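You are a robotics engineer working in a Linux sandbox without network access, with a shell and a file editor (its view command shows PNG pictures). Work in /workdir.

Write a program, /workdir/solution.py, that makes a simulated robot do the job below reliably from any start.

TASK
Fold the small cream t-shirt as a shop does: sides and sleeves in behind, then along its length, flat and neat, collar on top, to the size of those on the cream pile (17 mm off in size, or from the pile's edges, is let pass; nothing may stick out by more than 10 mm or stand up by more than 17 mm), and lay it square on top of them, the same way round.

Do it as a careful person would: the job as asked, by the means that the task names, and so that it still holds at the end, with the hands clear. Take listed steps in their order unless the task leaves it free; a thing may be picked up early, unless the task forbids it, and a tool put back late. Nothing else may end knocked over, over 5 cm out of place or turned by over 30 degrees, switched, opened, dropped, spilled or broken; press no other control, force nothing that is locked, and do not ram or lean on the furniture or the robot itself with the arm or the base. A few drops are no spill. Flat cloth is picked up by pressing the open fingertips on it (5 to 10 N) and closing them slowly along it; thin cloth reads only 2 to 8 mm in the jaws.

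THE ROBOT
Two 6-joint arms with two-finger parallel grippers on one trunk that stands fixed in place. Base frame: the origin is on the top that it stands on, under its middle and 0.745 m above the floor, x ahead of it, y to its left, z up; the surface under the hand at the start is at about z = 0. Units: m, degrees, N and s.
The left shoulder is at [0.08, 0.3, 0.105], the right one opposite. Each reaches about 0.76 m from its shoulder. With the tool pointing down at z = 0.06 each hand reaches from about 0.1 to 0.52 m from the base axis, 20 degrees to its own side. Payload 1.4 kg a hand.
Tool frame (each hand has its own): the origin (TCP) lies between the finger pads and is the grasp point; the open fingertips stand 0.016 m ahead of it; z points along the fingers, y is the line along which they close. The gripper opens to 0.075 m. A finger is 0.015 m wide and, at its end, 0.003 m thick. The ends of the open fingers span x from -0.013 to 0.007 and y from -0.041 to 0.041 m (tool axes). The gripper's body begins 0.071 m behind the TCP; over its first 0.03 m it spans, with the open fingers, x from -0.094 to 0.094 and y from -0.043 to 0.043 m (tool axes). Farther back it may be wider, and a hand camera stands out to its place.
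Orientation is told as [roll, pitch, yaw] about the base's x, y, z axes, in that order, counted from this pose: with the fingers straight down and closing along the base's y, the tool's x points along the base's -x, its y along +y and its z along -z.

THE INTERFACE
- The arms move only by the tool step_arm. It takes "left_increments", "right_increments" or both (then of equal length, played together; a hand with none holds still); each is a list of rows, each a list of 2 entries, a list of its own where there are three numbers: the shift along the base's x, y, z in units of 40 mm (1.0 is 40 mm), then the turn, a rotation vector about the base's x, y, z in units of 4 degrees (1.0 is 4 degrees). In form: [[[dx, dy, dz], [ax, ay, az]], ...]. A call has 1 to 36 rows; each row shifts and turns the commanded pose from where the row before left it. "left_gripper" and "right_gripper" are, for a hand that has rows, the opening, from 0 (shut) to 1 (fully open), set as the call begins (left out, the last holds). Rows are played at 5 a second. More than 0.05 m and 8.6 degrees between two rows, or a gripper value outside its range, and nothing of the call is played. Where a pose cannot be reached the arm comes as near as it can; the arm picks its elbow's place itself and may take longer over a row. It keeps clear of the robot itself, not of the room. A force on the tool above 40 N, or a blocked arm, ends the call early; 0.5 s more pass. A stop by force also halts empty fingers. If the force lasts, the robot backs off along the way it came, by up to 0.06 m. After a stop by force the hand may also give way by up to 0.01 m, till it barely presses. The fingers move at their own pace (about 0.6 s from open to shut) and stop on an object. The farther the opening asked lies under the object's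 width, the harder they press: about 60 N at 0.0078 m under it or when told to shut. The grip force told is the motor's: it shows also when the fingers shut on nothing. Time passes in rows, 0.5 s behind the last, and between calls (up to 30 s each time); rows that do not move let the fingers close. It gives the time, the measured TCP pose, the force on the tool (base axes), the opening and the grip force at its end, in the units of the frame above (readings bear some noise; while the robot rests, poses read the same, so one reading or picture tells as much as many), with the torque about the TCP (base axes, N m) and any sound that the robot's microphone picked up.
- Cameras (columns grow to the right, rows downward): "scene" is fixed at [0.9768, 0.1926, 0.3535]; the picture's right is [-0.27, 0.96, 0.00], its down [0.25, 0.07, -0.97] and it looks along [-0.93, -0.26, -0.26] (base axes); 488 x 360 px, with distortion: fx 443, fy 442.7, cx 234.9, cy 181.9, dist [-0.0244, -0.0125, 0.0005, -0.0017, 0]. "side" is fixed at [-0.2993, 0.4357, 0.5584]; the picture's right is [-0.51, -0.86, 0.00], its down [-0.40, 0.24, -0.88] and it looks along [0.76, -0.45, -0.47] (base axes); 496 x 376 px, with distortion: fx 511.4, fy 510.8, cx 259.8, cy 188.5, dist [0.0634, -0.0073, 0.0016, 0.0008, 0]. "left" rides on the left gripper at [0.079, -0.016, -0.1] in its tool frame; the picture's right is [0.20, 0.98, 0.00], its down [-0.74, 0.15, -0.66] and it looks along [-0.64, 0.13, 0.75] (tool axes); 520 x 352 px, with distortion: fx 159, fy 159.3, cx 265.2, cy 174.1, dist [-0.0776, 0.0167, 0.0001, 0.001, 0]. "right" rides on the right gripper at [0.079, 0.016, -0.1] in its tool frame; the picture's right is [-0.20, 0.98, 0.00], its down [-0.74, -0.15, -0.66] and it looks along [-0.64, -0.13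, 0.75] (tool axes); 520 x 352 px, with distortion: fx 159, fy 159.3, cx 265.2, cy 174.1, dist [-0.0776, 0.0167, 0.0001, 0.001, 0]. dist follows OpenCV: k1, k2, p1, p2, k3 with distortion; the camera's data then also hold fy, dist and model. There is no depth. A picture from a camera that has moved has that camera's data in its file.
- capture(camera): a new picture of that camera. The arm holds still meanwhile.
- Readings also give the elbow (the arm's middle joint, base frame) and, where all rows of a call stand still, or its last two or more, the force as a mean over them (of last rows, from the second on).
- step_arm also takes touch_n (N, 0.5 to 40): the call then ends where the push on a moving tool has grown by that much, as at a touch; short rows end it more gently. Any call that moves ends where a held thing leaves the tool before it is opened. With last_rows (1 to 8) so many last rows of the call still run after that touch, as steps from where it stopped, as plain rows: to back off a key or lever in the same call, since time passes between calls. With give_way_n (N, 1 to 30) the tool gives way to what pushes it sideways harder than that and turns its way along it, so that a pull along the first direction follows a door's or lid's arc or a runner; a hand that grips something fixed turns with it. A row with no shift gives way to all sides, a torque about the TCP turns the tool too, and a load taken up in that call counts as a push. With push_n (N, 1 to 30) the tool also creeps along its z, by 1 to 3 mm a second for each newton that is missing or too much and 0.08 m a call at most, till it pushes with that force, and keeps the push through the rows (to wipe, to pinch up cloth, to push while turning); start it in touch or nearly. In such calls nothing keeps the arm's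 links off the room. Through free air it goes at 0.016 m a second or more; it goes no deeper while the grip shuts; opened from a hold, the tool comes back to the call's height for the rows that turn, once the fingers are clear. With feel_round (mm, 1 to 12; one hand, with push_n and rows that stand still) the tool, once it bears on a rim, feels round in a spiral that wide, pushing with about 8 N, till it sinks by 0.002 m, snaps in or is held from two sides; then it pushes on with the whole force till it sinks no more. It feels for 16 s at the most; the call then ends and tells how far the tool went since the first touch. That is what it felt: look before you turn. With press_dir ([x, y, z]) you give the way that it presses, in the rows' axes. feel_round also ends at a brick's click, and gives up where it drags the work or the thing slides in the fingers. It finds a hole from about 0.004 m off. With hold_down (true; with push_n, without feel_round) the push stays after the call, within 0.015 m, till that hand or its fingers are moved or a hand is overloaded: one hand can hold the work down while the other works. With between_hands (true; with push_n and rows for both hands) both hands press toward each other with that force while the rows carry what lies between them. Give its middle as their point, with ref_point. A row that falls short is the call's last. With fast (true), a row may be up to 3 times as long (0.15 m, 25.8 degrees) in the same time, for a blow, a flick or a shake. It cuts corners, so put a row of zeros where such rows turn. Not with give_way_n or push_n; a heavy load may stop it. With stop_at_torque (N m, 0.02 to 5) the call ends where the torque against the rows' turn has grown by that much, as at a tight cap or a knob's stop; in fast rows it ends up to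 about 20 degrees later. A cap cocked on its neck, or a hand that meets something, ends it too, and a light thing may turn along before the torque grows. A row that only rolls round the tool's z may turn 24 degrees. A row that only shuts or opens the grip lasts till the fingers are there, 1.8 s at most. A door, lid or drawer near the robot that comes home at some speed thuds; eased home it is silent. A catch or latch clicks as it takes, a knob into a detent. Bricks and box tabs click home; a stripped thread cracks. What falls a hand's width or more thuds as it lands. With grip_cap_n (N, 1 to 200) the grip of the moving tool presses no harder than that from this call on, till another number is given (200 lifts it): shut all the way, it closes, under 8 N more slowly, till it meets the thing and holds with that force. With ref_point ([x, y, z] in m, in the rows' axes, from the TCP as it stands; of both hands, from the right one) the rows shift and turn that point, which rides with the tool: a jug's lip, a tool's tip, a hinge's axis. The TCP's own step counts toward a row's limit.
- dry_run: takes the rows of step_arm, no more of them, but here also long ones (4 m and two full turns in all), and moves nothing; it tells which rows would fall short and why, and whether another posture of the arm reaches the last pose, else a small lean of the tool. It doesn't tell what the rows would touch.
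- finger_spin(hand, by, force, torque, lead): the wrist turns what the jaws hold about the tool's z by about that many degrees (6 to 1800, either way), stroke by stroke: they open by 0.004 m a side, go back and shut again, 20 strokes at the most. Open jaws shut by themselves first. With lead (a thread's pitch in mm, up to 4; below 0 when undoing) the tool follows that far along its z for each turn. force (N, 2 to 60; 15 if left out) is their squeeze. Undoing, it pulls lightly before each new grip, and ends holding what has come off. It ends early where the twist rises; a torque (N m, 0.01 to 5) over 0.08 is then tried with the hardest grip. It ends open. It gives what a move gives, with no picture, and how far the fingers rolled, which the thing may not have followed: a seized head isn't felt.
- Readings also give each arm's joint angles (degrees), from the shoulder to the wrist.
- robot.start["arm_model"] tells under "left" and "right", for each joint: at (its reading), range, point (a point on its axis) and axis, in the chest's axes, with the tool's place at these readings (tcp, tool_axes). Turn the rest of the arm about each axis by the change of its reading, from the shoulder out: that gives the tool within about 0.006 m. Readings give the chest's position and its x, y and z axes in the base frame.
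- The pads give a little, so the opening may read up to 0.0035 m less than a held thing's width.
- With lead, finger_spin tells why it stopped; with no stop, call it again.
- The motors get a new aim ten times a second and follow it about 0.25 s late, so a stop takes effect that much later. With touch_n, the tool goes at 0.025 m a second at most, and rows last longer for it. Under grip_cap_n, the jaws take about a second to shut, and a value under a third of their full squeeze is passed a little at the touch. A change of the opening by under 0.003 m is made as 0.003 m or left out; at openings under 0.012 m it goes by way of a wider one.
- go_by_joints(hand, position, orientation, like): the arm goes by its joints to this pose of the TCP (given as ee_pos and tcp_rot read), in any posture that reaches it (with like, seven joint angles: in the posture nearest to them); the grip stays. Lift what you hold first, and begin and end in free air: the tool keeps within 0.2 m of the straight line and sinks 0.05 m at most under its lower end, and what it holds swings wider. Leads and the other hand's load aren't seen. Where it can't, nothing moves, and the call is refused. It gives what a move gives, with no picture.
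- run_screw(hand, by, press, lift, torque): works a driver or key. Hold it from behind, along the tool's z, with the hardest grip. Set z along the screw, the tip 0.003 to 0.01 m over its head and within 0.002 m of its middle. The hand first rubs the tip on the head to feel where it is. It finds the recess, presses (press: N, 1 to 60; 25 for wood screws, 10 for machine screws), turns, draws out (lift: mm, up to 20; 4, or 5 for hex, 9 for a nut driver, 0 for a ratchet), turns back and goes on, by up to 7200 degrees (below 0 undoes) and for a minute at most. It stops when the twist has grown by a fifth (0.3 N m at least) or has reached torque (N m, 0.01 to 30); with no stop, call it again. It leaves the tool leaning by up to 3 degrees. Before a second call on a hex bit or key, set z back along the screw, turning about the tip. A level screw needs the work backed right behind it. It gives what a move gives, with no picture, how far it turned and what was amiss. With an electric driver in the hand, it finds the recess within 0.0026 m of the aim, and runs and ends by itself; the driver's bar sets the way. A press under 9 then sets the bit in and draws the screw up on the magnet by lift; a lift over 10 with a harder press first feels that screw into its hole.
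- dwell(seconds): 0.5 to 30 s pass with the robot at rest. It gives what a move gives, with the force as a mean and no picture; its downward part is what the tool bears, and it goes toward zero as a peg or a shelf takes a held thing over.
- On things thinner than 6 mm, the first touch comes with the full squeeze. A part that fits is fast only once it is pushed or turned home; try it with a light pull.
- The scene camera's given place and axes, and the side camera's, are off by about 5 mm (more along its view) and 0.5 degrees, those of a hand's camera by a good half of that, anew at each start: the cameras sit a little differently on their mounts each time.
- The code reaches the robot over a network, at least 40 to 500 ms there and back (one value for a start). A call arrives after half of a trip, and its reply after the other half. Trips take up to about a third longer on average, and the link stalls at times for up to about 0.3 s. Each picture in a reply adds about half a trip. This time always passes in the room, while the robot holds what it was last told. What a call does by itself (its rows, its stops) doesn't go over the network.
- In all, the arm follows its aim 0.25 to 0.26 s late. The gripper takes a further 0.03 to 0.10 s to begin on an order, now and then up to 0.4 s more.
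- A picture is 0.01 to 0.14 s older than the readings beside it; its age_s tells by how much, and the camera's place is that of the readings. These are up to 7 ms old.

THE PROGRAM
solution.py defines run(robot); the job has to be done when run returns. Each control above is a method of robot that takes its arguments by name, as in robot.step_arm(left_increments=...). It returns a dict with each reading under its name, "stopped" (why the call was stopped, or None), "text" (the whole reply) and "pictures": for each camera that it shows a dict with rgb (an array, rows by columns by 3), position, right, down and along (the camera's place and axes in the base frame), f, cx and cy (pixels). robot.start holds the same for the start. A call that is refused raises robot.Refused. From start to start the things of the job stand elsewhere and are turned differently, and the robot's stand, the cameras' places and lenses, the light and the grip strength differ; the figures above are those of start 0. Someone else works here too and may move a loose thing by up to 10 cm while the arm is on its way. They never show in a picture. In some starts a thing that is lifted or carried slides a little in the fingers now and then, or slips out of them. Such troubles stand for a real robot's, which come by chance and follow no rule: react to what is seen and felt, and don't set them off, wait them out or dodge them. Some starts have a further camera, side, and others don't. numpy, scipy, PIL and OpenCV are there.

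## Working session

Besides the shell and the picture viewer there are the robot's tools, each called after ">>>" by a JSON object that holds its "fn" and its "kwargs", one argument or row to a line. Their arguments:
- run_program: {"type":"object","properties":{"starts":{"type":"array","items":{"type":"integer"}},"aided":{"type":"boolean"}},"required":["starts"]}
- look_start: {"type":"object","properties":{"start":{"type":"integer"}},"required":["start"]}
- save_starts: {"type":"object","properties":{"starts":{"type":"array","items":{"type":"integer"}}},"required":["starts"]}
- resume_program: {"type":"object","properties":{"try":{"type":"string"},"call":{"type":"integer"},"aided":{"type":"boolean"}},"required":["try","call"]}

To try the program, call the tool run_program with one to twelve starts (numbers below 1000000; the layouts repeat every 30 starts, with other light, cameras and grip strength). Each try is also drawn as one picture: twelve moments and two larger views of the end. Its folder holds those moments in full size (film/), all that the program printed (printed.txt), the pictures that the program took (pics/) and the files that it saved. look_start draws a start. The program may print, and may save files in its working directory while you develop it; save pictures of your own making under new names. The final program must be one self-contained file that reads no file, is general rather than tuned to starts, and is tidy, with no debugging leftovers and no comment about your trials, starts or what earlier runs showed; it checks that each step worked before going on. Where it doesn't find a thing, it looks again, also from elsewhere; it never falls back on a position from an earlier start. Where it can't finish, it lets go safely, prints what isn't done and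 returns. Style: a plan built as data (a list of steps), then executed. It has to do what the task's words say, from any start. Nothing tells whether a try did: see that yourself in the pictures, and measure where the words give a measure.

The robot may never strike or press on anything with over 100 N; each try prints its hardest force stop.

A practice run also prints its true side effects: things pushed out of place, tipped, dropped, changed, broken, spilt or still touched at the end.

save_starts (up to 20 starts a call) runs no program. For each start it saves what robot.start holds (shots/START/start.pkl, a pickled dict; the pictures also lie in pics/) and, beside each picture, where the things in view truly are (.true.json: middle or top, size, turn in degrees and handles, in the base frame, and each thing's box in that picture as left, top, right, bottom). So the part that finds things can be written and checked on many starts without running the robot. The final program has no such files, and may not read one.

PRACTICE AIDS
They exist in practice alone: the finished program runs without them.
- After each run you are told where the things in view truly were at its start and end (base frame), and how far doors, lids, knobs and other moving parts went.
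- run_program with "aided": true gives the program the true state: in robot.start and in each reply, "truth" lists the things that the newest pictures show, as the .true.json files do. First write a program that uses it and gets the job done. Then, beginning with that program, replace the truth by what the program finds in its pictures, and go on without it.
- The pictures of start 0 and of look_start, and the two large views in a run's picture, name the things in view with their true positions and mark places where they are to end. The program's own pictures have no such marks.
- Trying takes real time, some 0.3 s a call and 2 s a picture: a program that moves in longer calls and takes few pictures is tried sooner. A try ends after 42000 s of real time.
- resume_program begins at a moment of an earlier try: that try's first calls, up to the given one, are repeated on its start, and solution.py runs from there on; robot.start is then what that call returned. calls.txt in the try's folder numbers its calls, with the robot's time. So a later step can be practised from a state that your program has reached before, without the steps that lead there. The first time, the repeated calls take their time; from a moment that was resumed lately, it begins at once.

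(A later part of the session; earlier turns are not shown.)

```bash
cd /workdir && cat src/p1.py
```

```text
"""Fold the cream t-shirt as a shop does and lay it on the cream pile.

Both hands pinch the cloth on a fold line, lift it until it hangs, and sweep it
down so that the hanging part goes underneath: first each side with its sleeve,
then the hem half, this last fold being laid straight on to the pile. The hand
cameras are matched against the shirt's pattern, which tells both where the
cloth is and where the fingertips truly are.
"""
import copy
import itertools
from collections import namedtuple

import cv2
import numpy as np
from scipy.linalg import block_diag
from scipy.ndimage import map_coordinates
from scipy.spatial.transform import Rotation

SIDES = ("left", "right")
UP = np.array([0.0, 0.0, 1.0])
TOOL_X, TOOL_Y, TOOL_Z = np.eye(3)
TOOL_DOWN = np.diag([-1.0, 1.0, -1.0])
FINGERTIP = np.array([-0.003, 0.0, 0.016])
LENS = np.array([0.079, 0.0, -0.1])
FULL_GAP = 0.075


class Failed(Exception):
    """A step did not work and cannot be put right."""


def unit(vector):
    return vector / np.linalg.norm(vector, axis=-1, keepdims=True)


def turn(rotvec):
    return Rotation.from_rotvec(rotvec).as_matrix()


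def turn_between(first, second):
    return Rotation.from_matrix(second @ np.swapaxes(first, -1, -2)).as_rotvec()


def heading(angle):
    return np.array([np.cos(angle), np.sin(angle), 0.0])


# ---------------------------------------------------------------- kinematics

class Arm:
    """One arm's kinematics, and the balls that stand for its bulk."""

    JOINTS = [0, 1, 3, 4, 5, 6]
    HAND_BALLS = np.array([[0.0, 0.0, 0.004], [-0.009, 0.0, -0.04], [-0.046, 0.018, -0.08], [-0.046, -0.018, -0.08],
                           [-0.013, 0.0, -0.08], [0.035, 0.0, -0.115], LENS])
    RADII = np.array([0.045, 0.051, 0.036, 0.032, 0.032, 0.052, 0.04, 0.05, 0.04, 0.042, 0.046, 0.03, 0.032,
                      0.012, 0.026, 0.028, 0.028, 0.025, 0.012, 0.018])
    FOOT, WRIST, TIP = 4, 10, 13

    def __init__(self, start, side):
        model, chest = start["arm_model"][side], np.array(start["chest position"])
        self.sign = 1.0 if side == "left" else -1.0
        self.rest = np.radians(np.array(model["at"])[self.JOINTS])
        self.low, self.high = np.radians(np.array(model["range"])[self.JOINTS]).T
        self.points = np.array(model["point"])[self.JOINTS] + chest
        self.axes = unit(np.array(model["axis"])[self.JOINTS])
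        self.tcp = np.array(model["tcp"]) + chest
        self.tool = Rotation.from_matrix(np.array(model["tool_axes"]).T).as_matrix()

    def flawed(self, flaws):
        """A copy with a small turn and shift before each joint and before the tool, and six errors of angle."""
        arm, rot, shift, places, rots = copy.copy(self), np.eye(3), 0.0, [], []
        twists = flaws[:42].reshape(7, 6)
        for pivot, small_turn, small_shift in zip([*self.points, self.tcp], turn(twists[:, :3]), twists[:, 3:]):
            places.append(rot @ (pivot + small_shift) + shift)
            rot = rot @ small_turn
            shift = places[-1] - rot @ pivot
            rots.append(rot)
        arm.points, arm.tcp, arm.tool = np.array(places[:6]), places[6], rot @ self.tool
        arm.axes = np.einsum("kij,kj->ki", rots[:6], self.axes)
        arm.rest = self.rest - flaws[42:]
        return arm

    def chain(self, q):
        """TCP, tool axes, joint points and joint axes for joint angles of shape (..., 6)."""
        rot, shift = np.broadcast_to(np.eye(3), q.shape[:-1] + (3, 3)), 0.0
        points, axes = [], []
        for k, cross in enumerate(np.cross(np.eye(3), self.axes[:, None])):
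            points.append(rot @ self.points[k] + shift)
            axes.append(rot @ self.axes[k])
            angle = (q[..., k] - self.rest[k])[..., None, None]
            rot = rot @ (np.eye(3) + np.sin(angle) * cross + (1 - np.cos(angle)) * (cross @ cross))
            shift = points[k] - rot @ self.points[k]
        return rot @ self.tcp + shift, rot @ self.tool, np.stack(points, -2), np.stack(axes, -2)

    def angles_for(self, tcp, tool, q):
        """Joint angles near q that give this pose."""
        for _ in range(6):
            here, axes_here, points, axes = self.chain(q)
            jacobian = np.vstack([np.cross(axes, here - points).T, axes.T])
            error = np.r_[tcp - here, turn_between(axes_here, tool)]
            q = q + np.linalg.solve(jacobian.T @ jacobian + 1e-5 * np.eye(6), jacobian.T @ error)
        return q

    def balls(self, chain):
        tcp, tool, points, axes = chain
        foot, shoulder, elbow, wrist, roll, spin = np.moveaxis(points, -2, 0)
        along = unit(wrist - elbow)
        bar = elbow + 0.058 * np.cross(along, axes[..., 2, :]) + 0.014 * along
        links = [foot * [1, 1, 0] + 0.035 * UP]
        links += [shoulder + share * (elbow - shoulder) for share in (0, 0.25, 0.5, 0.75, 1)]
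        links += [bar + share * (wrist - bar) for share in (0, 0.33, 0.67, 1)]
        links += [roll, roll - 0.038 * self.sign * axes[..., 4, :], spin]
        hand = tcp[..., None, :] + self.HAND_BALLS @ np.swapaxes(tool, -1, -2)
        return np.concatenate([np.stack(links, -2), hand], -2)


# ------------------------------------------------------------------ postures

# A point of the tool is to be at a place, give or take slack. Each aim is
# (axis of the tool, direction in the room, wanted cosine between them, slack).
Goal = namedtuple("Goal", "point place slack aims")


def grip_goal(place, ridge, outward, lean=0.0, slack=0.002, level=0.35, square=0.25):
    """Fingertips at place, closing across ridge, the wrist leaning outward by lean degrees."""
    fingers = -np.cos(np.radians(lean)) * UP - np.sin(np.radians(lean)) * outward
    return Goal(FINGERTIP, place, slack,
                [(TOOL_Y, ridge, 0.0, square), (TOOL_Y, fingers, 0.0, level), (TOOL_Z, ridge, 0.0, 0.6),
                 (TOOL_Z, fingers, 1.0, 0.6)])


def look_goal(target, height, wide):
    """The camera over target, with the wide side of its view along wide."""
    clear_view = unit(np.array([-0.22, 0.0, 1.0]))
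    return Goal(LENS, target + height * UP, 0.03,
                [(clear_view, np.cross(wide, UP), 0.0, 0.08), (clear_view, wide, 0.0, 0.35),
                 (TOOL_X, wide, 0.0, 0.3), (TOOL_Z, UP, -1.0, 0.5)])


class Planner:
    """Finds joint angles for both arms along a row of waypoints by least squares."""

    MAST = np.array([[0.0, 0.0, 0.03]] + [[-0.05 * z, 0.0, z] for z in (0.09, 0.15, 0.21, 0.27, 0.33)])
    MAST_RADII = np.array([0.065] + [0.03] * 5)
    JOINT_MARGIN = np.radians([8, 8, 22, 4, 15, 5])

    def __init__(self, arms):
        self.arms = self.true_arms = arms
        self.pile = None
        self.bounds = [-0.43, 0.43]
        self.wariness = 0.0

    def hindrances(self, q, true_balls, floor):
        """How far the arms come too near their limits, themselves and the room, in units of slack."""
        def gaps(first, second, first_radii, second_radii):
            squares = (first ** 2).sum(-1)[..., None] + (second ** 2).sum(-1)[..., None, :]
            squares = squares - 2 * first @ np.swapaxes(second, -1, -2)
            return (np.sqrt(np.maximum(squares, 1e-9)) - second_radii).min(-1) - first_radii

        radii, foot, wrist, tip = Arm.RADII, Arm.FOOT, Arm.WRIST, Arm.TIP
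        read_balls = [arm.balls(arm.chain(q[..., k, :])) for k, arm in enumerate(self.arms)]
        near = [0.03 + self.wariness - gaps(*balls, radii, radii) for balls in (read_balls, true_balls)]
        for k, arm in enumerate(self.arms):
            read, true = read_balls[k], true_balls[k][..., wrist:, :]
            near.append(0.006 + self.wariness - gaps(read[..., wrist:, :], read[..., :foot, :], radii[wrist:], radii[:foot]))
            near.append(0.01 - gaps(read[..., wrist:, :], self.MAST, radii[wrist:], self.MAST_RADII))
            margin = np.where(np.arange(wrist, len(radii)) == tip, -0.03, 0.012) + radii[wrist:]
            near.append(np.maximum(margin, radii[wrist:] + floor[:, None]) - true[..., 2])
            near.append(np.maximum(true[..., 1] - self.bounds[1], self.bounds[0] - true[..., 1]) + radii[wrist:])
            if self.pile is not None:
                near.append(np.maximum(margin, radii[wrist:] + floor[:, None] / 2) - self.pile.distance(true))
            angles = q[..., k, :]
            beyond = np.maximum(arm.low + self.JOINT_MARGIN - angles, angles - arm.high + self.JOINT_MARGIN)
            near.append(0.15 * beyond)
        return np.maximum(np.concatenate(near, -1), 0) / 0.004

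    def terms(self, q, wishes, floor):
        """Residuals of each waypoint, and the quantities that are to change little between waypoints."""
        points, places, slacks, axes, directions, cosines, aim_slacks, span = wishes
        chains = [arm.chain(q[..., k, :]) for k, arm in enumerate(self.true_arms)]
        tcp, tool = (np.stack([chain[i] for chain in chains], -2 - i) for i in (0, 1))
        there = tcp + np.einsum("...ij,...j->...i", tool, points)
        aims = (np.einsum("...ij,...tj,...ti->...t", tool, axes, directions) - cosines) / aim_slacks
        apart = np.linalg.norm(there[..., 0, :] - there[..., 1, :], axis=-1)
        stretch = span * (apart - np.linalg.norm(places[:, 0] - places[:, 1], axis=-1)) / 0.001
        balls = [arm.balls(chain) for arm, chain in zip(self.arms, chains)]
        flat = q.shape[:-2] + (-1,)
        residuals = [((there - places) / slacks).reshape(flat), aims.reshape(flat), stretch[..., None],
                     self.hindrances(q, balls, floor)]
        steady = [q.reshape(flat) / 0.5, tool.reshape(flat) / 0.45, tcp.reshape(flat) / 0.3]
        return np.concatenate(residuals, -1), np.concatenate(steady, -1)

    def solve(self, waypoints, q, floor=-1.0, fixed=(), span=False, rounds=40):
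        """Joint angles (waypoints, 2, 6) near the guess q, and their cost. Waypoints in fixed stay as guessed."""
        count = len(waypoints)
        free = Goal(FINGERTIP, UP, 1e3, [(TOOL_Z, UP, 0.0, 1e3)] * 4)
        goals = [[waypoint.get(side, free) for side in SIDES] for waypoint in waypoints]
        wishes = [np.array([[goal[i] * np.ones(3) for goal in pair] for pair in goals]) for i in range(3)]
        wishes += [np.array([[[aim[i] for aim in goal.aims] for goal in pair] for pair in goals]) for i in range(4)]
        wishes.append(np.ones(count) * span)
        floor = np.ones(count) * floor
        loose = np.ones((count, 12), bool)
        loose[list(fixed)] = False
        loose = loose.ravel()
        nudges = np.vstack([np.zeros(12), 1e-4 * np.eye(12)]).reshape(13, 1, 2, 6)

        def linearise(q):
            own, steady = self.terms(q + nudges, wishes, floor)
            blocks = np.eye(count), np.diff(np.eye(count), axis=0)
            jacobian = [np.einsum("ab,jbm->ambj", block, (part[1:] - part[0]) / 1e-4).reshape(-1, 12 * count)
                        for block, part in zip(blocks, (own, steady))]
            residual = np.r_[own[0].ravel(), np.diff(steady[0], axis=0).ravel()]
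            live = residual != 0
            return residual[live], np.vstack(jacobian)[live][:, loose]

        damping = 30.0
        residual, jacobian = linearise(q)
        for _ in range(rounds):
            step = np.zeros(12 * count)
            step[loose] = -np.linalg.solve(jacobian.T @ jacobian + damping * np.eye(loose.sum()), jacobian.T @ residual)
            trial = q + np.clip(step, -0.4, 0.4).reshape(q.shape)
            outcome = linearise(trial)
            gain = residual @ residual - outcome[0] @ outcome[0]
            if gain > 0:
                q, (residual, jacobian), damping = trial, outcome, damping / 3
                if gain < 0.01 and damping < 10:
                    break
            else:
                damping = damping * 5 + 1
        return q, residual @ residual

    def guesses(self, waypoints, side):
        """First guesses for one arm: one for each way round that the hand could take."""
        arm = self.arms[SIDES.index(side)]
        places = np.array([waypoint[side].place for waypoint in waypoints]) - arm.points[0]
        reach = np.clip(np.hypot(places[:, 0], places[:, 1]), 0.15, 0.7)
        q = np.tile(np.radians([0.0, 0.0, 0.0, 50.0, 90.0, 0.0]), (len(waypoints), 1))
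        q[:, 0] = np.arctan2(places[:, 1], places[:, 0]) * arm.axes[0, 2]
        q[:, 1] = np.radians(np.interp(reach, [0.15, 0.4, 0.7], [-25, 15, 55]))
        q[:, 2] = np.radians(np.interp(reach, [0.15, 0.4, 0.7], [130, 90, 45]))
        return [q + np.radians([0, 0, 0, 0, 0, spin]) for spin in (-70, 70)]

    def best(self, waypoints, span=False):
        """The cheapest solution over the ways round that the two hands could take."""
        starts = itertools.product(*[self.guesses(waypoints, side) for side in SIDES])
        tries = [self.solve(waypoints, np.stack(start, 1), span=span, rounds=18) for start in starts]
        return self.solve(waypoints, min(tries, key=lambda outcome: outcome[1])[0], span=span)

    def transit(self, first, last):
        """A way through free air between two postures."""
        count = int(np.clip(np.abs(last - first).max() / 0.15, 2, 12)) + 1
        q = np.linspace(first, last, count)
        return self.solve([{}] * count, q, floor=0.06, fixed=(0, -1), rounds=25)[0][1:]
```

```bash
cd /workdir && cat src/p2.py
```

```text
# -------------------------------------------------------------------- vision

class View:
    """A hand camera's picture, with its lens and its place."""

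    FINGER_END = [(0.008, -0.001, 0.019), (0.008, 0.005, 0.019), (-0.014, -0.001, 0.019), (0.008, 0.01, -0.02),
                  (-0.03, -0.001, -0.02), (0.008, -0.001, -0.02)]
    FINGER_ROOT = FINGER_END[3:] + [(0.008, 0.03, -0.05), (0.0, 0.035, -0.075), (0.0, 0.0, -0.075), (-0.07, 0.0, -0.07)]
    BODY = [(x, y, z) for x in (0.0, -0.09) for y in (-0.05, 0.05) for z in (-0.056, -0.11)]

    def __init__(self, picture, side, q, tcp, tool, gap):
        self.side, self.q, self.tcp, self.tool, self.gap = side, q, tcp, tool, gap
        self.lens = picture
        self.read_axes = np.column_stack([picture[name] for name in ("right", "down", "along")])
        self.read_place = np.array(picture["position"], float)
        self.axes, self.place = self.read_axes, self.read_place
        logs = np.log(cv2.GaussianBlur(picture["rgb"].astype(np.float32), (0, 0), 0.8) + 4)
        self.light = logs[..., 1].copy()
        self.warmth = logs[..., 0] - logs[..., 2]
        self.purple = logs[..., 2] - 1.5 * logs[..., 1] + 0.5 * logs[..., 0]
        self.clear = np.ones(self.light.shape, np.float32)
        parts = [np.array(self.BODY)] + [(np.array(part) + [0, gap / 2, 0]) * [1, sign, 1]
                                         for part in (self.FINGER_END, self.FINGER_ROOT) for sign in (1, -1)]
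        for part in parts:
            cv2.fillConvexPoly(self.clear, cv2.convexHull(self.project(tcp + part @ tool.T).astype(np.int32)), 0)
        self.clear = cv2.erode(self.clear, np.ones((7, 7)), borderValue=0)
        self.obstacles, self.moves = np.zeros((0, 3)), None

    def project(self, points):
        local = (points - self.place) @ self.axes
        depth = np.maximum(local[..., 2], 1e-3)
        x, y = local[..., 0] / depth, local[..., 1] / depth
        k1, k2, p1, p2, _ = self.lens["dist"]
        r2 = np.minimum(x * x + y * y, 6.0)
        gain = 1 + k1 * r2 + k2 * r2 * r2
        column = self.lens["f"] * (x * gain + 2 * p1 * x * y + p2 * r2 * (1 + 2 * x * x / (x * x + y * y + 1e-9)))
        row = self.lens["fy"] * (y * gain + 2 * p2 * x * y + p1 * r2 * (1 + 2 * y * y / (x * x + y * y + 1e-9)))
        return np.clip(np.stack([column + self.lens["cx"], row + self.lens["cy"]], -1), -3000, 3000)

    def slopes(self, points):
        """How the pixel of each point moves with the point: (points, 2, 3)."""
        return np.stack([self.project(points + 1e-4 * axis) - self.project(points) for axis in np.eye(3)], -1) / 1e-4

    def sample(self, image, pixels):
        """The image at these pixels; NaN outside the picture and on the hand."""
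        at = [pixels[..., 1], pixels[..., 0]]
        clear = map_coordinates(self.clear, at, order=0) > 0
        return np.where(clear, map_coordinates(image, at, order=1), np.nan)

    def hidden(self, points):
        """Which points lie behind the other arm."""
        rays, offsets = unit(points - self.place), self.obstacles - self.place
        ahead = rays @ offsets.T
        aside = np.sqrt(np.maximum((offsets ** 2).sum(-1) - ahead ** 2, 0))
        return ((ahead > 0) & (aside < Arm.RADII[:len(offsets)] + 0.005)).any(-1)

    def from_above(self, image, points):
        """The image laid out on a grid of points."""
        return np.where(self.hidden(points), np.nan, self.sample(image, self.project(points)))

    def lens_shift(self):
        """How far the camera sits off its given place in tool axes, going by the fingertips; None if unclear."""
        shifts = []
        for sign in (1, -1):
            end = self.tcp + self.tool @ [0.006, sign * (self.gap / 2 + 0.0015), 0.016]
            apex, root = self.project(np.array([end, end + self.tool @ [-0.002, sign * 0.001, -0.022]]))
            way = unit(apex - root)
            along, across = np.meshgrid(np.arange(-16, 9, 0.25), np.arange(-9, 9.1, 0.25), indexing="ij")
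            pixels = apex + along[..., None] * way + across[..., None] * np.array([-way[1], way[0]])
            light = np.exp(map_coordinates(self.light, [pixels[..., 1], pixels[..., 0]], order=1))
            dark, bright = np.percentile(light[:16], 10), np.percentile(light[-16:], 10)
            finger = light < (dark + bright) / 2
            if bright < 1.6 * dark or finger[-4:].any():
                return None
            finger &= along > along[finger].max() - 4
            if np.ptp(across[finger]) > 8:
                return None
            miss = pixels[finger].mean(0) + 1.5 * way - apex
            shifts.append(-np.linalg.pinv(self.slopes(end[None])[0]) @ miss)
        return self.tool.T @ np.mean(shifts, 0)


def trace(corners, step=0.009):
    """Points along a row of corners, each with the normal to the right of the way."""
    points, normals = [], []
    for first, second in zip(corners, corners[1:]):
        count = max(1, round(np.linalg.norm(second - first) / step))
        points += [first + (second - first) * (k + 0.5) / count for k in range(count)]
        normals += [unit(second - first)[::-1] * [1, -1]] * count
    return np.array(points), np.array(normals)


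def both_halves(points, normals):
    return np.vstack([points, points * [-1, 1]]), np.vstack([normals, normals * [-1, 1]])


class Thing:
    """Something flat whose values begin with x, y and heading.

    Its own coordinates are (across, along); along runs from the collar toward the hem.
    """

    values = np.zeros(3)

    @property
    def along(self):
        return heading(self.values[2])

    @property
    def across(self):
        return np.cross(UP, self.along)

    def lay(self, flat, height, values=None):
        """Places in the room of points given in the thing's own coordinates."""
        x, y, angle = (self.values if values is None else values)[:3]
        flat, along = np.asarray(flat, float), heading(angle)
        places = [x, y, 0.0] + flat[..., :1] * np.cross(UP, along) + flat[..., 1:] * along
        return places + np.asarray(height)[..., None] * UP

    def own(self, places):
        offset = places - self.lay([0, 0], 0.0)
        return np.stack([offset @ self.across, offset @ self.along], -1)

    def marks(self, view):
        """Points of the print in own coordinates, and the pixels where the view shows them."""
        return np.zeros((0, 2)), np.zeros((0, 2))


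class Shirt(Thing):
    """The shirt. Further values: stretch, shear, bend, loft, and three for each side's folded edge."""

    LENGTH, HALF_BODY, HALF_SPAN = 0.434, 0.1664, 0.256
    PATTERN = np.array([(0, 0.001), (0.03, -0.002), (0.054, -0.012), (0.066, -0.001), (0.135, 0.0275), (0.165, 0.042),
                        (HALF_SPAN, 0.095), (0.202, 0.184), (0.166, 0.17), (HALF_BODY, LENGTH), (0, LENGTH)])
    PRINT = np.array([0.0, 0.15])
    PATCHES = np.array([(0, 0.122), (-0.034, 0.14), (0.034, 0.14), (-0.034, 0.172), (0.034, 0.172), (0, 0.16), (0, 0.22)])
    HEIGHT = 0.003
    SPREAD = np.array([0.04, 0.04, 0.12] + [0.0003] * 4 + [0.008] * 6)
    EDGE = {1: slice(7, 10), -1: slice(10, 13)}

    def __init__(self):
        self.values = np.zeros(len(self.SPREAD))
        self.folded = []
        self.print_image = None
        self.retrace()

    def edge(self, side, along, values=None):
        """How far the folded edge on that side lies from the middle line."""
        top, hem, bulge = (self.values if values is None else values)[self.EDGE[side]]
        share = along / self.LENGTH
        return top + (hem - top) * share + 4 * bulge * share * (1 - share)

    def retrace(self):
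        flat, normals = both_halves(*trace(self.PATTERN))
        owner = np.zeros(len(flat))
        for side in self.folded:
            keep = side * flat[:, 0] < 0.078
            along = np.arange(0.025, self.LENGTH - 0.01, 0.009)
            flat = np.vstack([flat[keep], np.column_stack([0 * along, along])])
            normals = np.vstack([normals[keep], np.tile([side, 0], (len(along), 1))])
            owner = np.r_[owner[keep], np.full(len(along), side)]
        self.flat, self.normals, self.owner = flat, normals, owner
        self.roughness = np.where(owner != 0, 0.003, 0.002 if self.folded else 0.0012)

    def warp(self, flat, height, values=None):
        values = self.values if values is None else values
        stretch, shear, bend = values[3:6]
        across, along = np.moveaxis(np.asarray(flat, float), -1, 0)
        middle = along - self.LENGTH / 2
        bent = [across + bend * middle ** 2, along + stretch * middle + across * (shear - 2 * bend * middle)]
        return self.lay(np.stack(bent, -1), height, values)

    def outline(self, values=None):
        flat = self.flat.copy()
        for side in self.folded:
            flat[self.owner == side, 0] = side * self.edge(side, flat[self.owner == side, 1], values)
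        return self.warp(flat, np.where(self.owner != 0, 0.006, self.HEIGHT + 0.001 * len(self.folded)), values)

    def facing(self, view):
        return np.ones(len(self.flat), bool)

    def on_print(self, flat, values=None):
        return self.warp(flat, self.HEIGHT + (self.values if values is None else values)[6], values)

    def print_in(self, view):
        """The chest as the view shows it, one pixel to the millimetre."""
        grid = np.stack(np.meshgrid(np.arange(-80, 81), np.arange(75, 266)), -1) / 1000
        return view.from_above(view.light, self.on_print(grid)).astype(np.float32)

    def marks(self, view):
        found, half, reach = [], 16, 9
        if self.print_image is not None:
            seen = self.print_in(view)
            for patch in self.PATCHES:
                column, row = np.round(patch * 1000).astype(int) + [80, -75]
                known, window = (image[row - size:row + size + 1, column - size:column + size + 1]
                                 for image, size in ((self.print_image, half), (seen, half + reach)))
                if np.isnan(known).any() or np.isnan(window).mean() > 0.1:
                    continue
                scores = cv2.matchTemplate(np.nan_to_num(window, nan=np.nanmedian(window)), known, cv2.TM_CCOEFF_NORMED)
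                weights = np.maximum(scores - scores.max() + 0.04, 0)
                shift = np.array([(weights * index).sum() for index in np.indices(scores.shape)[::-1]]) / weights.sum()
                if scores.max() > 0.72 and np.abs(shift - reach).max() < reach - 1.5:
                    found.append((patch, view.project(self.on_print(patch + (shift - reach) / 1000))))
        return np.array(found).reshape(-1, 2, 2).transpose(1, 0, 2)


class Pile(Thing):
    """The top shirt of the pile. Further values: its height."""

    WIDTH, LENGTH = 0.189, 0.229
    PATTERN = np.array([(0, -0.102), (0.03, -0.104), (0.054, -0.111), (0.066, -0.103), (0.091, -0.095), (0.092, 0.1),
                        (0.08, 0.112), (0, 0.112)])
    PRINT = np.array([0.0, 0.048])
    HEIGHT = 0.034
    SPREAD = np.array([0.04, 0.04, 0.12, 0.002])

    def __init__(self):
        self.values = np.zeros(len(self.SPREAD))
        self.flat, self.normals = both_halves(*trace(self.PATTERN))
        self.roughness = np.full(len(self.flat), 0.003)

    @property
    def top(self):
        return self.HEIGHT + self.values[3] + 0.008

    def outline(self, values=None):
        return self.lay(self.flat, self.HEIGHT + (self.values if values is None else values)[3], values)

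    def facing(self, view):
        """The edges behind which the camera sees the table and not the shirt below."""
        return ((self.flat - self.own(view.place)) * self.normals).sum(-1) > 0.3 * (view.place[2] - self.HEIGHT)

    def distance(self, places):
        beyond = np.abs(self.own(places)) - [self.WIDTH / 2, self.LENGTH / 2]
        beyond = np.concatenate([beyond, places[..., 2:] - self.top], -1)
        return np.linalg.norm(np.maximum(beyond, 0), axis=-1) + np.minimum(beyond.max(-1), 0)


def search(thing, views, avoid=None):
    """The x, y and heading at which the thing's outline and print best match the views, and the score."""
    cell = 0.005
    grid = np.stack(np.meshgrid(np.arange(-0.1, 0.9, cell), np.arange(-0.7, 0.7, cell), indexing="ij"), -1)
    places = np.concatenate([grid, np.full(grid.shape[:2] + (1,), thing.HEIGHT)], -1)
    layers = []
    for view in views:
        warmth, purple = (view.from_above(image, places) for image in (view.warmth, view.purple))
        slope = np.stack(np.gradient(cv2.GaussianBlur(warmth, (5, 5), 1.0)), -1)
        slope /= np.maximum(np.linalg.norm(slope, axis=-1, keepdims=True), 0.06)
        spot = np.clip((purple - np.nanpercentile(purple, 70)) / 0.15 - 0.5, 0, 1)
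        layers.append(np.nan_to_num(np.dstack([slope, spot])))
    evidence = cv2.GaussianBlur(np.sum(layers, 0), (0, 0), 1.5) * 3
    evidence[..., :2] /= np.maximum(np.linalg.norm(evidence[..., :2], axis=-1, keepdims=True), 1)
    evidence[..., 2] = cv2.blur(np.minimum(evidence[..., 2], 1), (15, 15))
    if avoid is not None:
        evidence[np.linalg.norm(places - avoid, axis=-1) < 0.1, 2] = -1
    spectra = np.fft.rfft2(evidence, axes=(0, 1))
    flat = thing.own(thing.outline())
    best, middle = (-np.inf, None), (grid[..., 0] > 0.05) & (np.abs(grid[..., 1]) < 0.55)
    for angle in np.radians(np.arange(0, 360, 4)):
        pose = (0.0, 0.0, angle)
        cells = np.round(thing.lay(np.vstack([flat, thing.PRINT]), 0.0, pose)[:, :2] / cell).astype(int)
        stencil = np.zeros(evidence.shape)
        stencil[cells[:-1, 0], cells[:-1, 1], :2] = thing.lay(thing.normals, 0.0, pose)[:, :2] / len(flat)
        stencil[cells[-1, 0], cells[-1, 1], 2] = 0.6
        scores = np.fft.irfft2((spectra * np.fft.rfft2(stencil, axes=(0, 1)).conj()).sum(-1), evidence.shape[:2])
        scores *= middle
        if scores.max() > best[0]:
            best = (scores.max(), np.r_[grid[np.unravel_index(scores.argmax(), scores.shape)], angle])
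    return best[1], best[0]


class World:
    """Kalman estimate of the flaws in the arms' readings and of where the shirt and the pile are."""

    TWIST_SPREADS = [(0.018, 0.013)] + [(0.002, 0.002)] * 5 + [(0.005, 0.004)]
    ANGLE_SPREADS = np.radians([0.7, 1.7, 1.5, 2.7, 1.3, 2.0, 0.0])
    PASSING = np.radians(0.2)
    SHAKE = np.array([0.002] * 3 + [0.0006] * 3)

    def __init__(self, arms):
        self.arms = dict(zip(SIDES, arms))
        self.shirt, self.pile = Shirt(), Pile()
        blocks = [self.flaw_covariance(arm) for arm in arms]
        blocks += [np.diag(spread ** 2) for spread in (Shirt.SPREAD, Pile.SPREAD, self.SHAKE)]
        ends = np.cumsum([len(block) for block in blocks])
        names = (*SIDES, self.shirt, self.pile, "shake")
        self.slots = {name: np.arange(end - len(block), end) for name, end, block in zip(names, ends, blocks)}
        self.mean, self.cov = np.zeros(ends[-1]), block_diag(*blocks)
        self.last_q = {side: self.arms[side].rest for side in SIDES}
        self.random = np.random.default_rng(0)

    def flaw_covariance(self, arm):
        blocks = []
        for axis, angle, (tilt, shift) in zip([*arm.axes, UP], self.ANGLE_SPREADS, self.TWIST_SPREADS):
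            blocks += [tilt ** 2 * np.eye(3) + angle ** 2 * np.outer(axis, axis), shift ** 2 * np.eye(3)]
        return block_diag(*blocks, self.PASSING ** 2 * np.eye(6))

    def adopt(self, mean):
        self.mean = mean
        for thing in (self.shirt, self.pile):
            thing.values = mean[self.slots[thing]]

    def forget(self, slots, values, spread):
        """Set these values anew, unrelated to all else."""
        self.cov[slots, :] = self.cov[:, slots] = 0
        self.cov[slots, slots] = np.square(spread)
        self.mean[slots] = values
        self.adopt(self.mean)

    def true_arm(self, side, nudge=0.0):
        return self.arms[side].flawed(self.mean[self.slots[side]] + nudge)

    def correction(self, side, q):
        """The turn and shift that take the hand from where it is read to where it truly is."""
        read, true = self.arms[side].chain(q), self.true_arm(side).chain(q)
        rot = true[1] @ read[1].T
        return rot, true[0] - rot @ read[0]

    def camera_moves(self, view):
        """How the view's camera turns and shifts with the state: (6, state)."""
        tcp, tool = self.true_arm(view.side).chain(view.q)[:2]
        slots, moves = self.slots[view.side], np.zeros((6, len(self.mean)))
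        for slot, nudge in zip(slots, 1e-5 * np.eye(len(slots))):
            moved, turned = self.true_arm(view.side, nudge).chain(view.q)[:2]
            swing = turn_between(tool, turned)
            moves[:, slot] = np.r_[swing, moved - tcp + np.cross(swing, view.place - tcp)] / 1e-5
        moves[:, self.slots["shake"]] = np.eye(6)
        return moves

    def drift(self, side, q):
        """Let the passing errors fade by how far the arm has moved."""
        kept = 0.97 * np.exp(-np.linalg.norm(q - self.last_q[side]) / 0.8)
        slots = self.slots[side][-6:]
        self.mean[slots] *= kept
        self.cov[slots, :] *= kept
        self.cov[:, slots] *= kept
        self.cov[slots, slots] += (1 - kept ** 2) * self.PASSING ** 2
        self.last_q[side] = q

    def settle(self, view):
        """Put the view's camera where the estimate has it."""
        rot, shift = self.correction(view.side, view.q)
        shake = self.mean[self.slots["shake"]]
        view.axes = turn(shake[:3]) @ rot @ view.read_axes
        view.place = rot @ view.read_place + shift + shake[3:]

    def sensitivity(self, view, thing, locate):
        """The pixels of the points locate(values), their slopes, and how they move with the state."""
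        points = locate(thing.values)
        moves = np.zeros(points.shape + (len(self.mean),))
        for slot, nudge in zip(self.slots[thing], 1e-5 * np.eye(len(thing.values))):
            moves[..., slot] = (locate(thing.values + nudge) - points) / 1e-5
        moves -= np.cross(np.eye(3), points[:, None] - view.place).transpose(0, 2, 1) @ view.moves[:3] + view.moves[3:]
        slopes = view.slopes(points)
        return view.project(points), slopes, slopes @ moves

    def edges(self, view, thing, offsets):
        """For the outline points in view: the step in colour at offsets across the edge, and how the edge moves."""
        pixels, slopes, moves = self.sensitivity(view, thing, thing.outline)
        outward = thing.normals[:, :1] * thing.across + thing.normals[:, 1:] * thing.along
        tangent = np.einsum("nij,nj->ni", slopes, np.cross(UP, outward))
        normal = unit(tangent[:, ::-1] * [1, -1] + 1e-9)
        scale = np.einsum("ni,nij,nj->n", normal, slopes, outward)
        normal *= np.sign(scale)[:, None]
        outer, inner = (view.sample(view.warmth, pixels[:, None] + (offsets[:, None] + side) * normal[:, None])
                        for side in (1.5, -1.5))
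        steps = outer - inner
        seen = ~np.isnan(steps[:, np.abs(offsets) <= 2]).any(1) & thing.facing(view) & ~view.hidden(thing.outline())
        seen &= np.abs(scale) > 120
        noise = 1.6 * np.hypot(0.45, np.abs(scale) * thing.roughness)
        return np.nan_to_num(steps[seen]), np.einsum("ni,nij->nj", normal, moves)[seen], noise[seen], seen

    def rough_fit(self, view, things):
        """Move the estimate to the best of many drawn guesses, narrowing the draw round by round."""
        offsets = np.arange(-40.0, 41.0)
        parts = [self.edges(view, thing, offsets) for thing in things]
        steps, moves = (np.vstack([part[i] for part in parts]) for i in (0, 1))
        if len(steps) < 10:
            return
        root = np.linalg.cholesky(self.cov + 1e-12 * np.eye(len(self.cov)))
        basis = np.linalg.svd(moves @ root, full_matrices=False)[2][:9].T
        moves, centre, spread = moves @ root @ basis, np.zeros(9), 1.3 * np.eye(9)
        for blur in (4.0, 3.0, 2.0, 1.5, 1.0):
            response = cv2.GaussianBlur(np.clip(steps, 0, 0.3), (0, 1), blur) * blur
            draws = centre + self.random.standard_normal((2500, 9)) @ spread.T
            where = np.clip(np.round(draws @ moves.T).astype(int) + 40, 0, 80)
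            scores = response[np.arange(len(steps)), where].sum(1) - 0.05 * (draws ** 2).sum(1)
            elite = draws[np.argsort(scores)[-60:]]
            centre, spread = elite[-20:].mean(0), np.linalg.cholesky(1.5 * np.cov(elite.T) + 1e-6 * np.eye(9))
        self.adopt(self.mean + root @ basis @ centre)

    def observe(self, view, things):
        """Fit the view to the things. Returns, for each, the share of its outline in view that was matched."""
        self.drift(view.side, view.q)
        self.forget(self.slots["shake"], 0.0, self.SHAKE)
        prior, information = self.mean.copy(), np.linalg.inv(self.cov + 1e-12 * np.eye(len(self.cov)))
        self.settle(view)
        view.moves = self.camera_moves(view)
        self.rough_fit(view, things)
        for reach in (7, 5, 4, 4):
            self.settle(view)
            offsets = np.arange(-reach, reach + 0.1, 0.25)
            rows, misses, shares = [], [], []
            for thing in things:
                steps, moves, noise, _ = self.edges(view, thing, offsets)
                peaks = steps.max(1, initial=0)
                weights = np.maximum(steps - 0.65 * peaks[:, None], 0) + 1e-9
                miss, found = weights @ offsets / weights.sum(1) / noise, peaks > 0.1
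                rows.append((moves / noise[:, None])[found])
                misses.append(miss[found])
                shares.append((found & (np.abs(miss) < 1.3)).sum() / len(miss) if len(miss) >= 12 else np.nan)
                flat, shown = thing.marks(view)
                if len(flat):
                    pixels, slopes, moves = self.sensitivity(view, thing, lambda values: thing.on_print(flat, values))
                    noise = np.hypot(0.4, 0.001 * np.linalg.norm(slopes, axis=-1))
                    rows.append((moves / noise[..., None]).reshape(-1, len(prior)))
                    misses.append(((shown - pixels) / noise).ravel())
            rows, misses, step = np.vstack(rows), np.concatenate(misses), np.zeros(len(prior))
            for _ in range(4):
                weighted = rows.T / (1 + (misses - rows @ step) ** 2)
                step = np.linalg.solve(information + weighted @ rows, weighted @ misses + information @ (prior - self.mean))
            self.adopt(self.mean + step)
        self.settle(view)
        if any(share < 0.5 for share in shares):
            self.adopt(prior)
        else:
            self.cov = np.linalg.inv(information + weighted @ rows)
        return shares
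```

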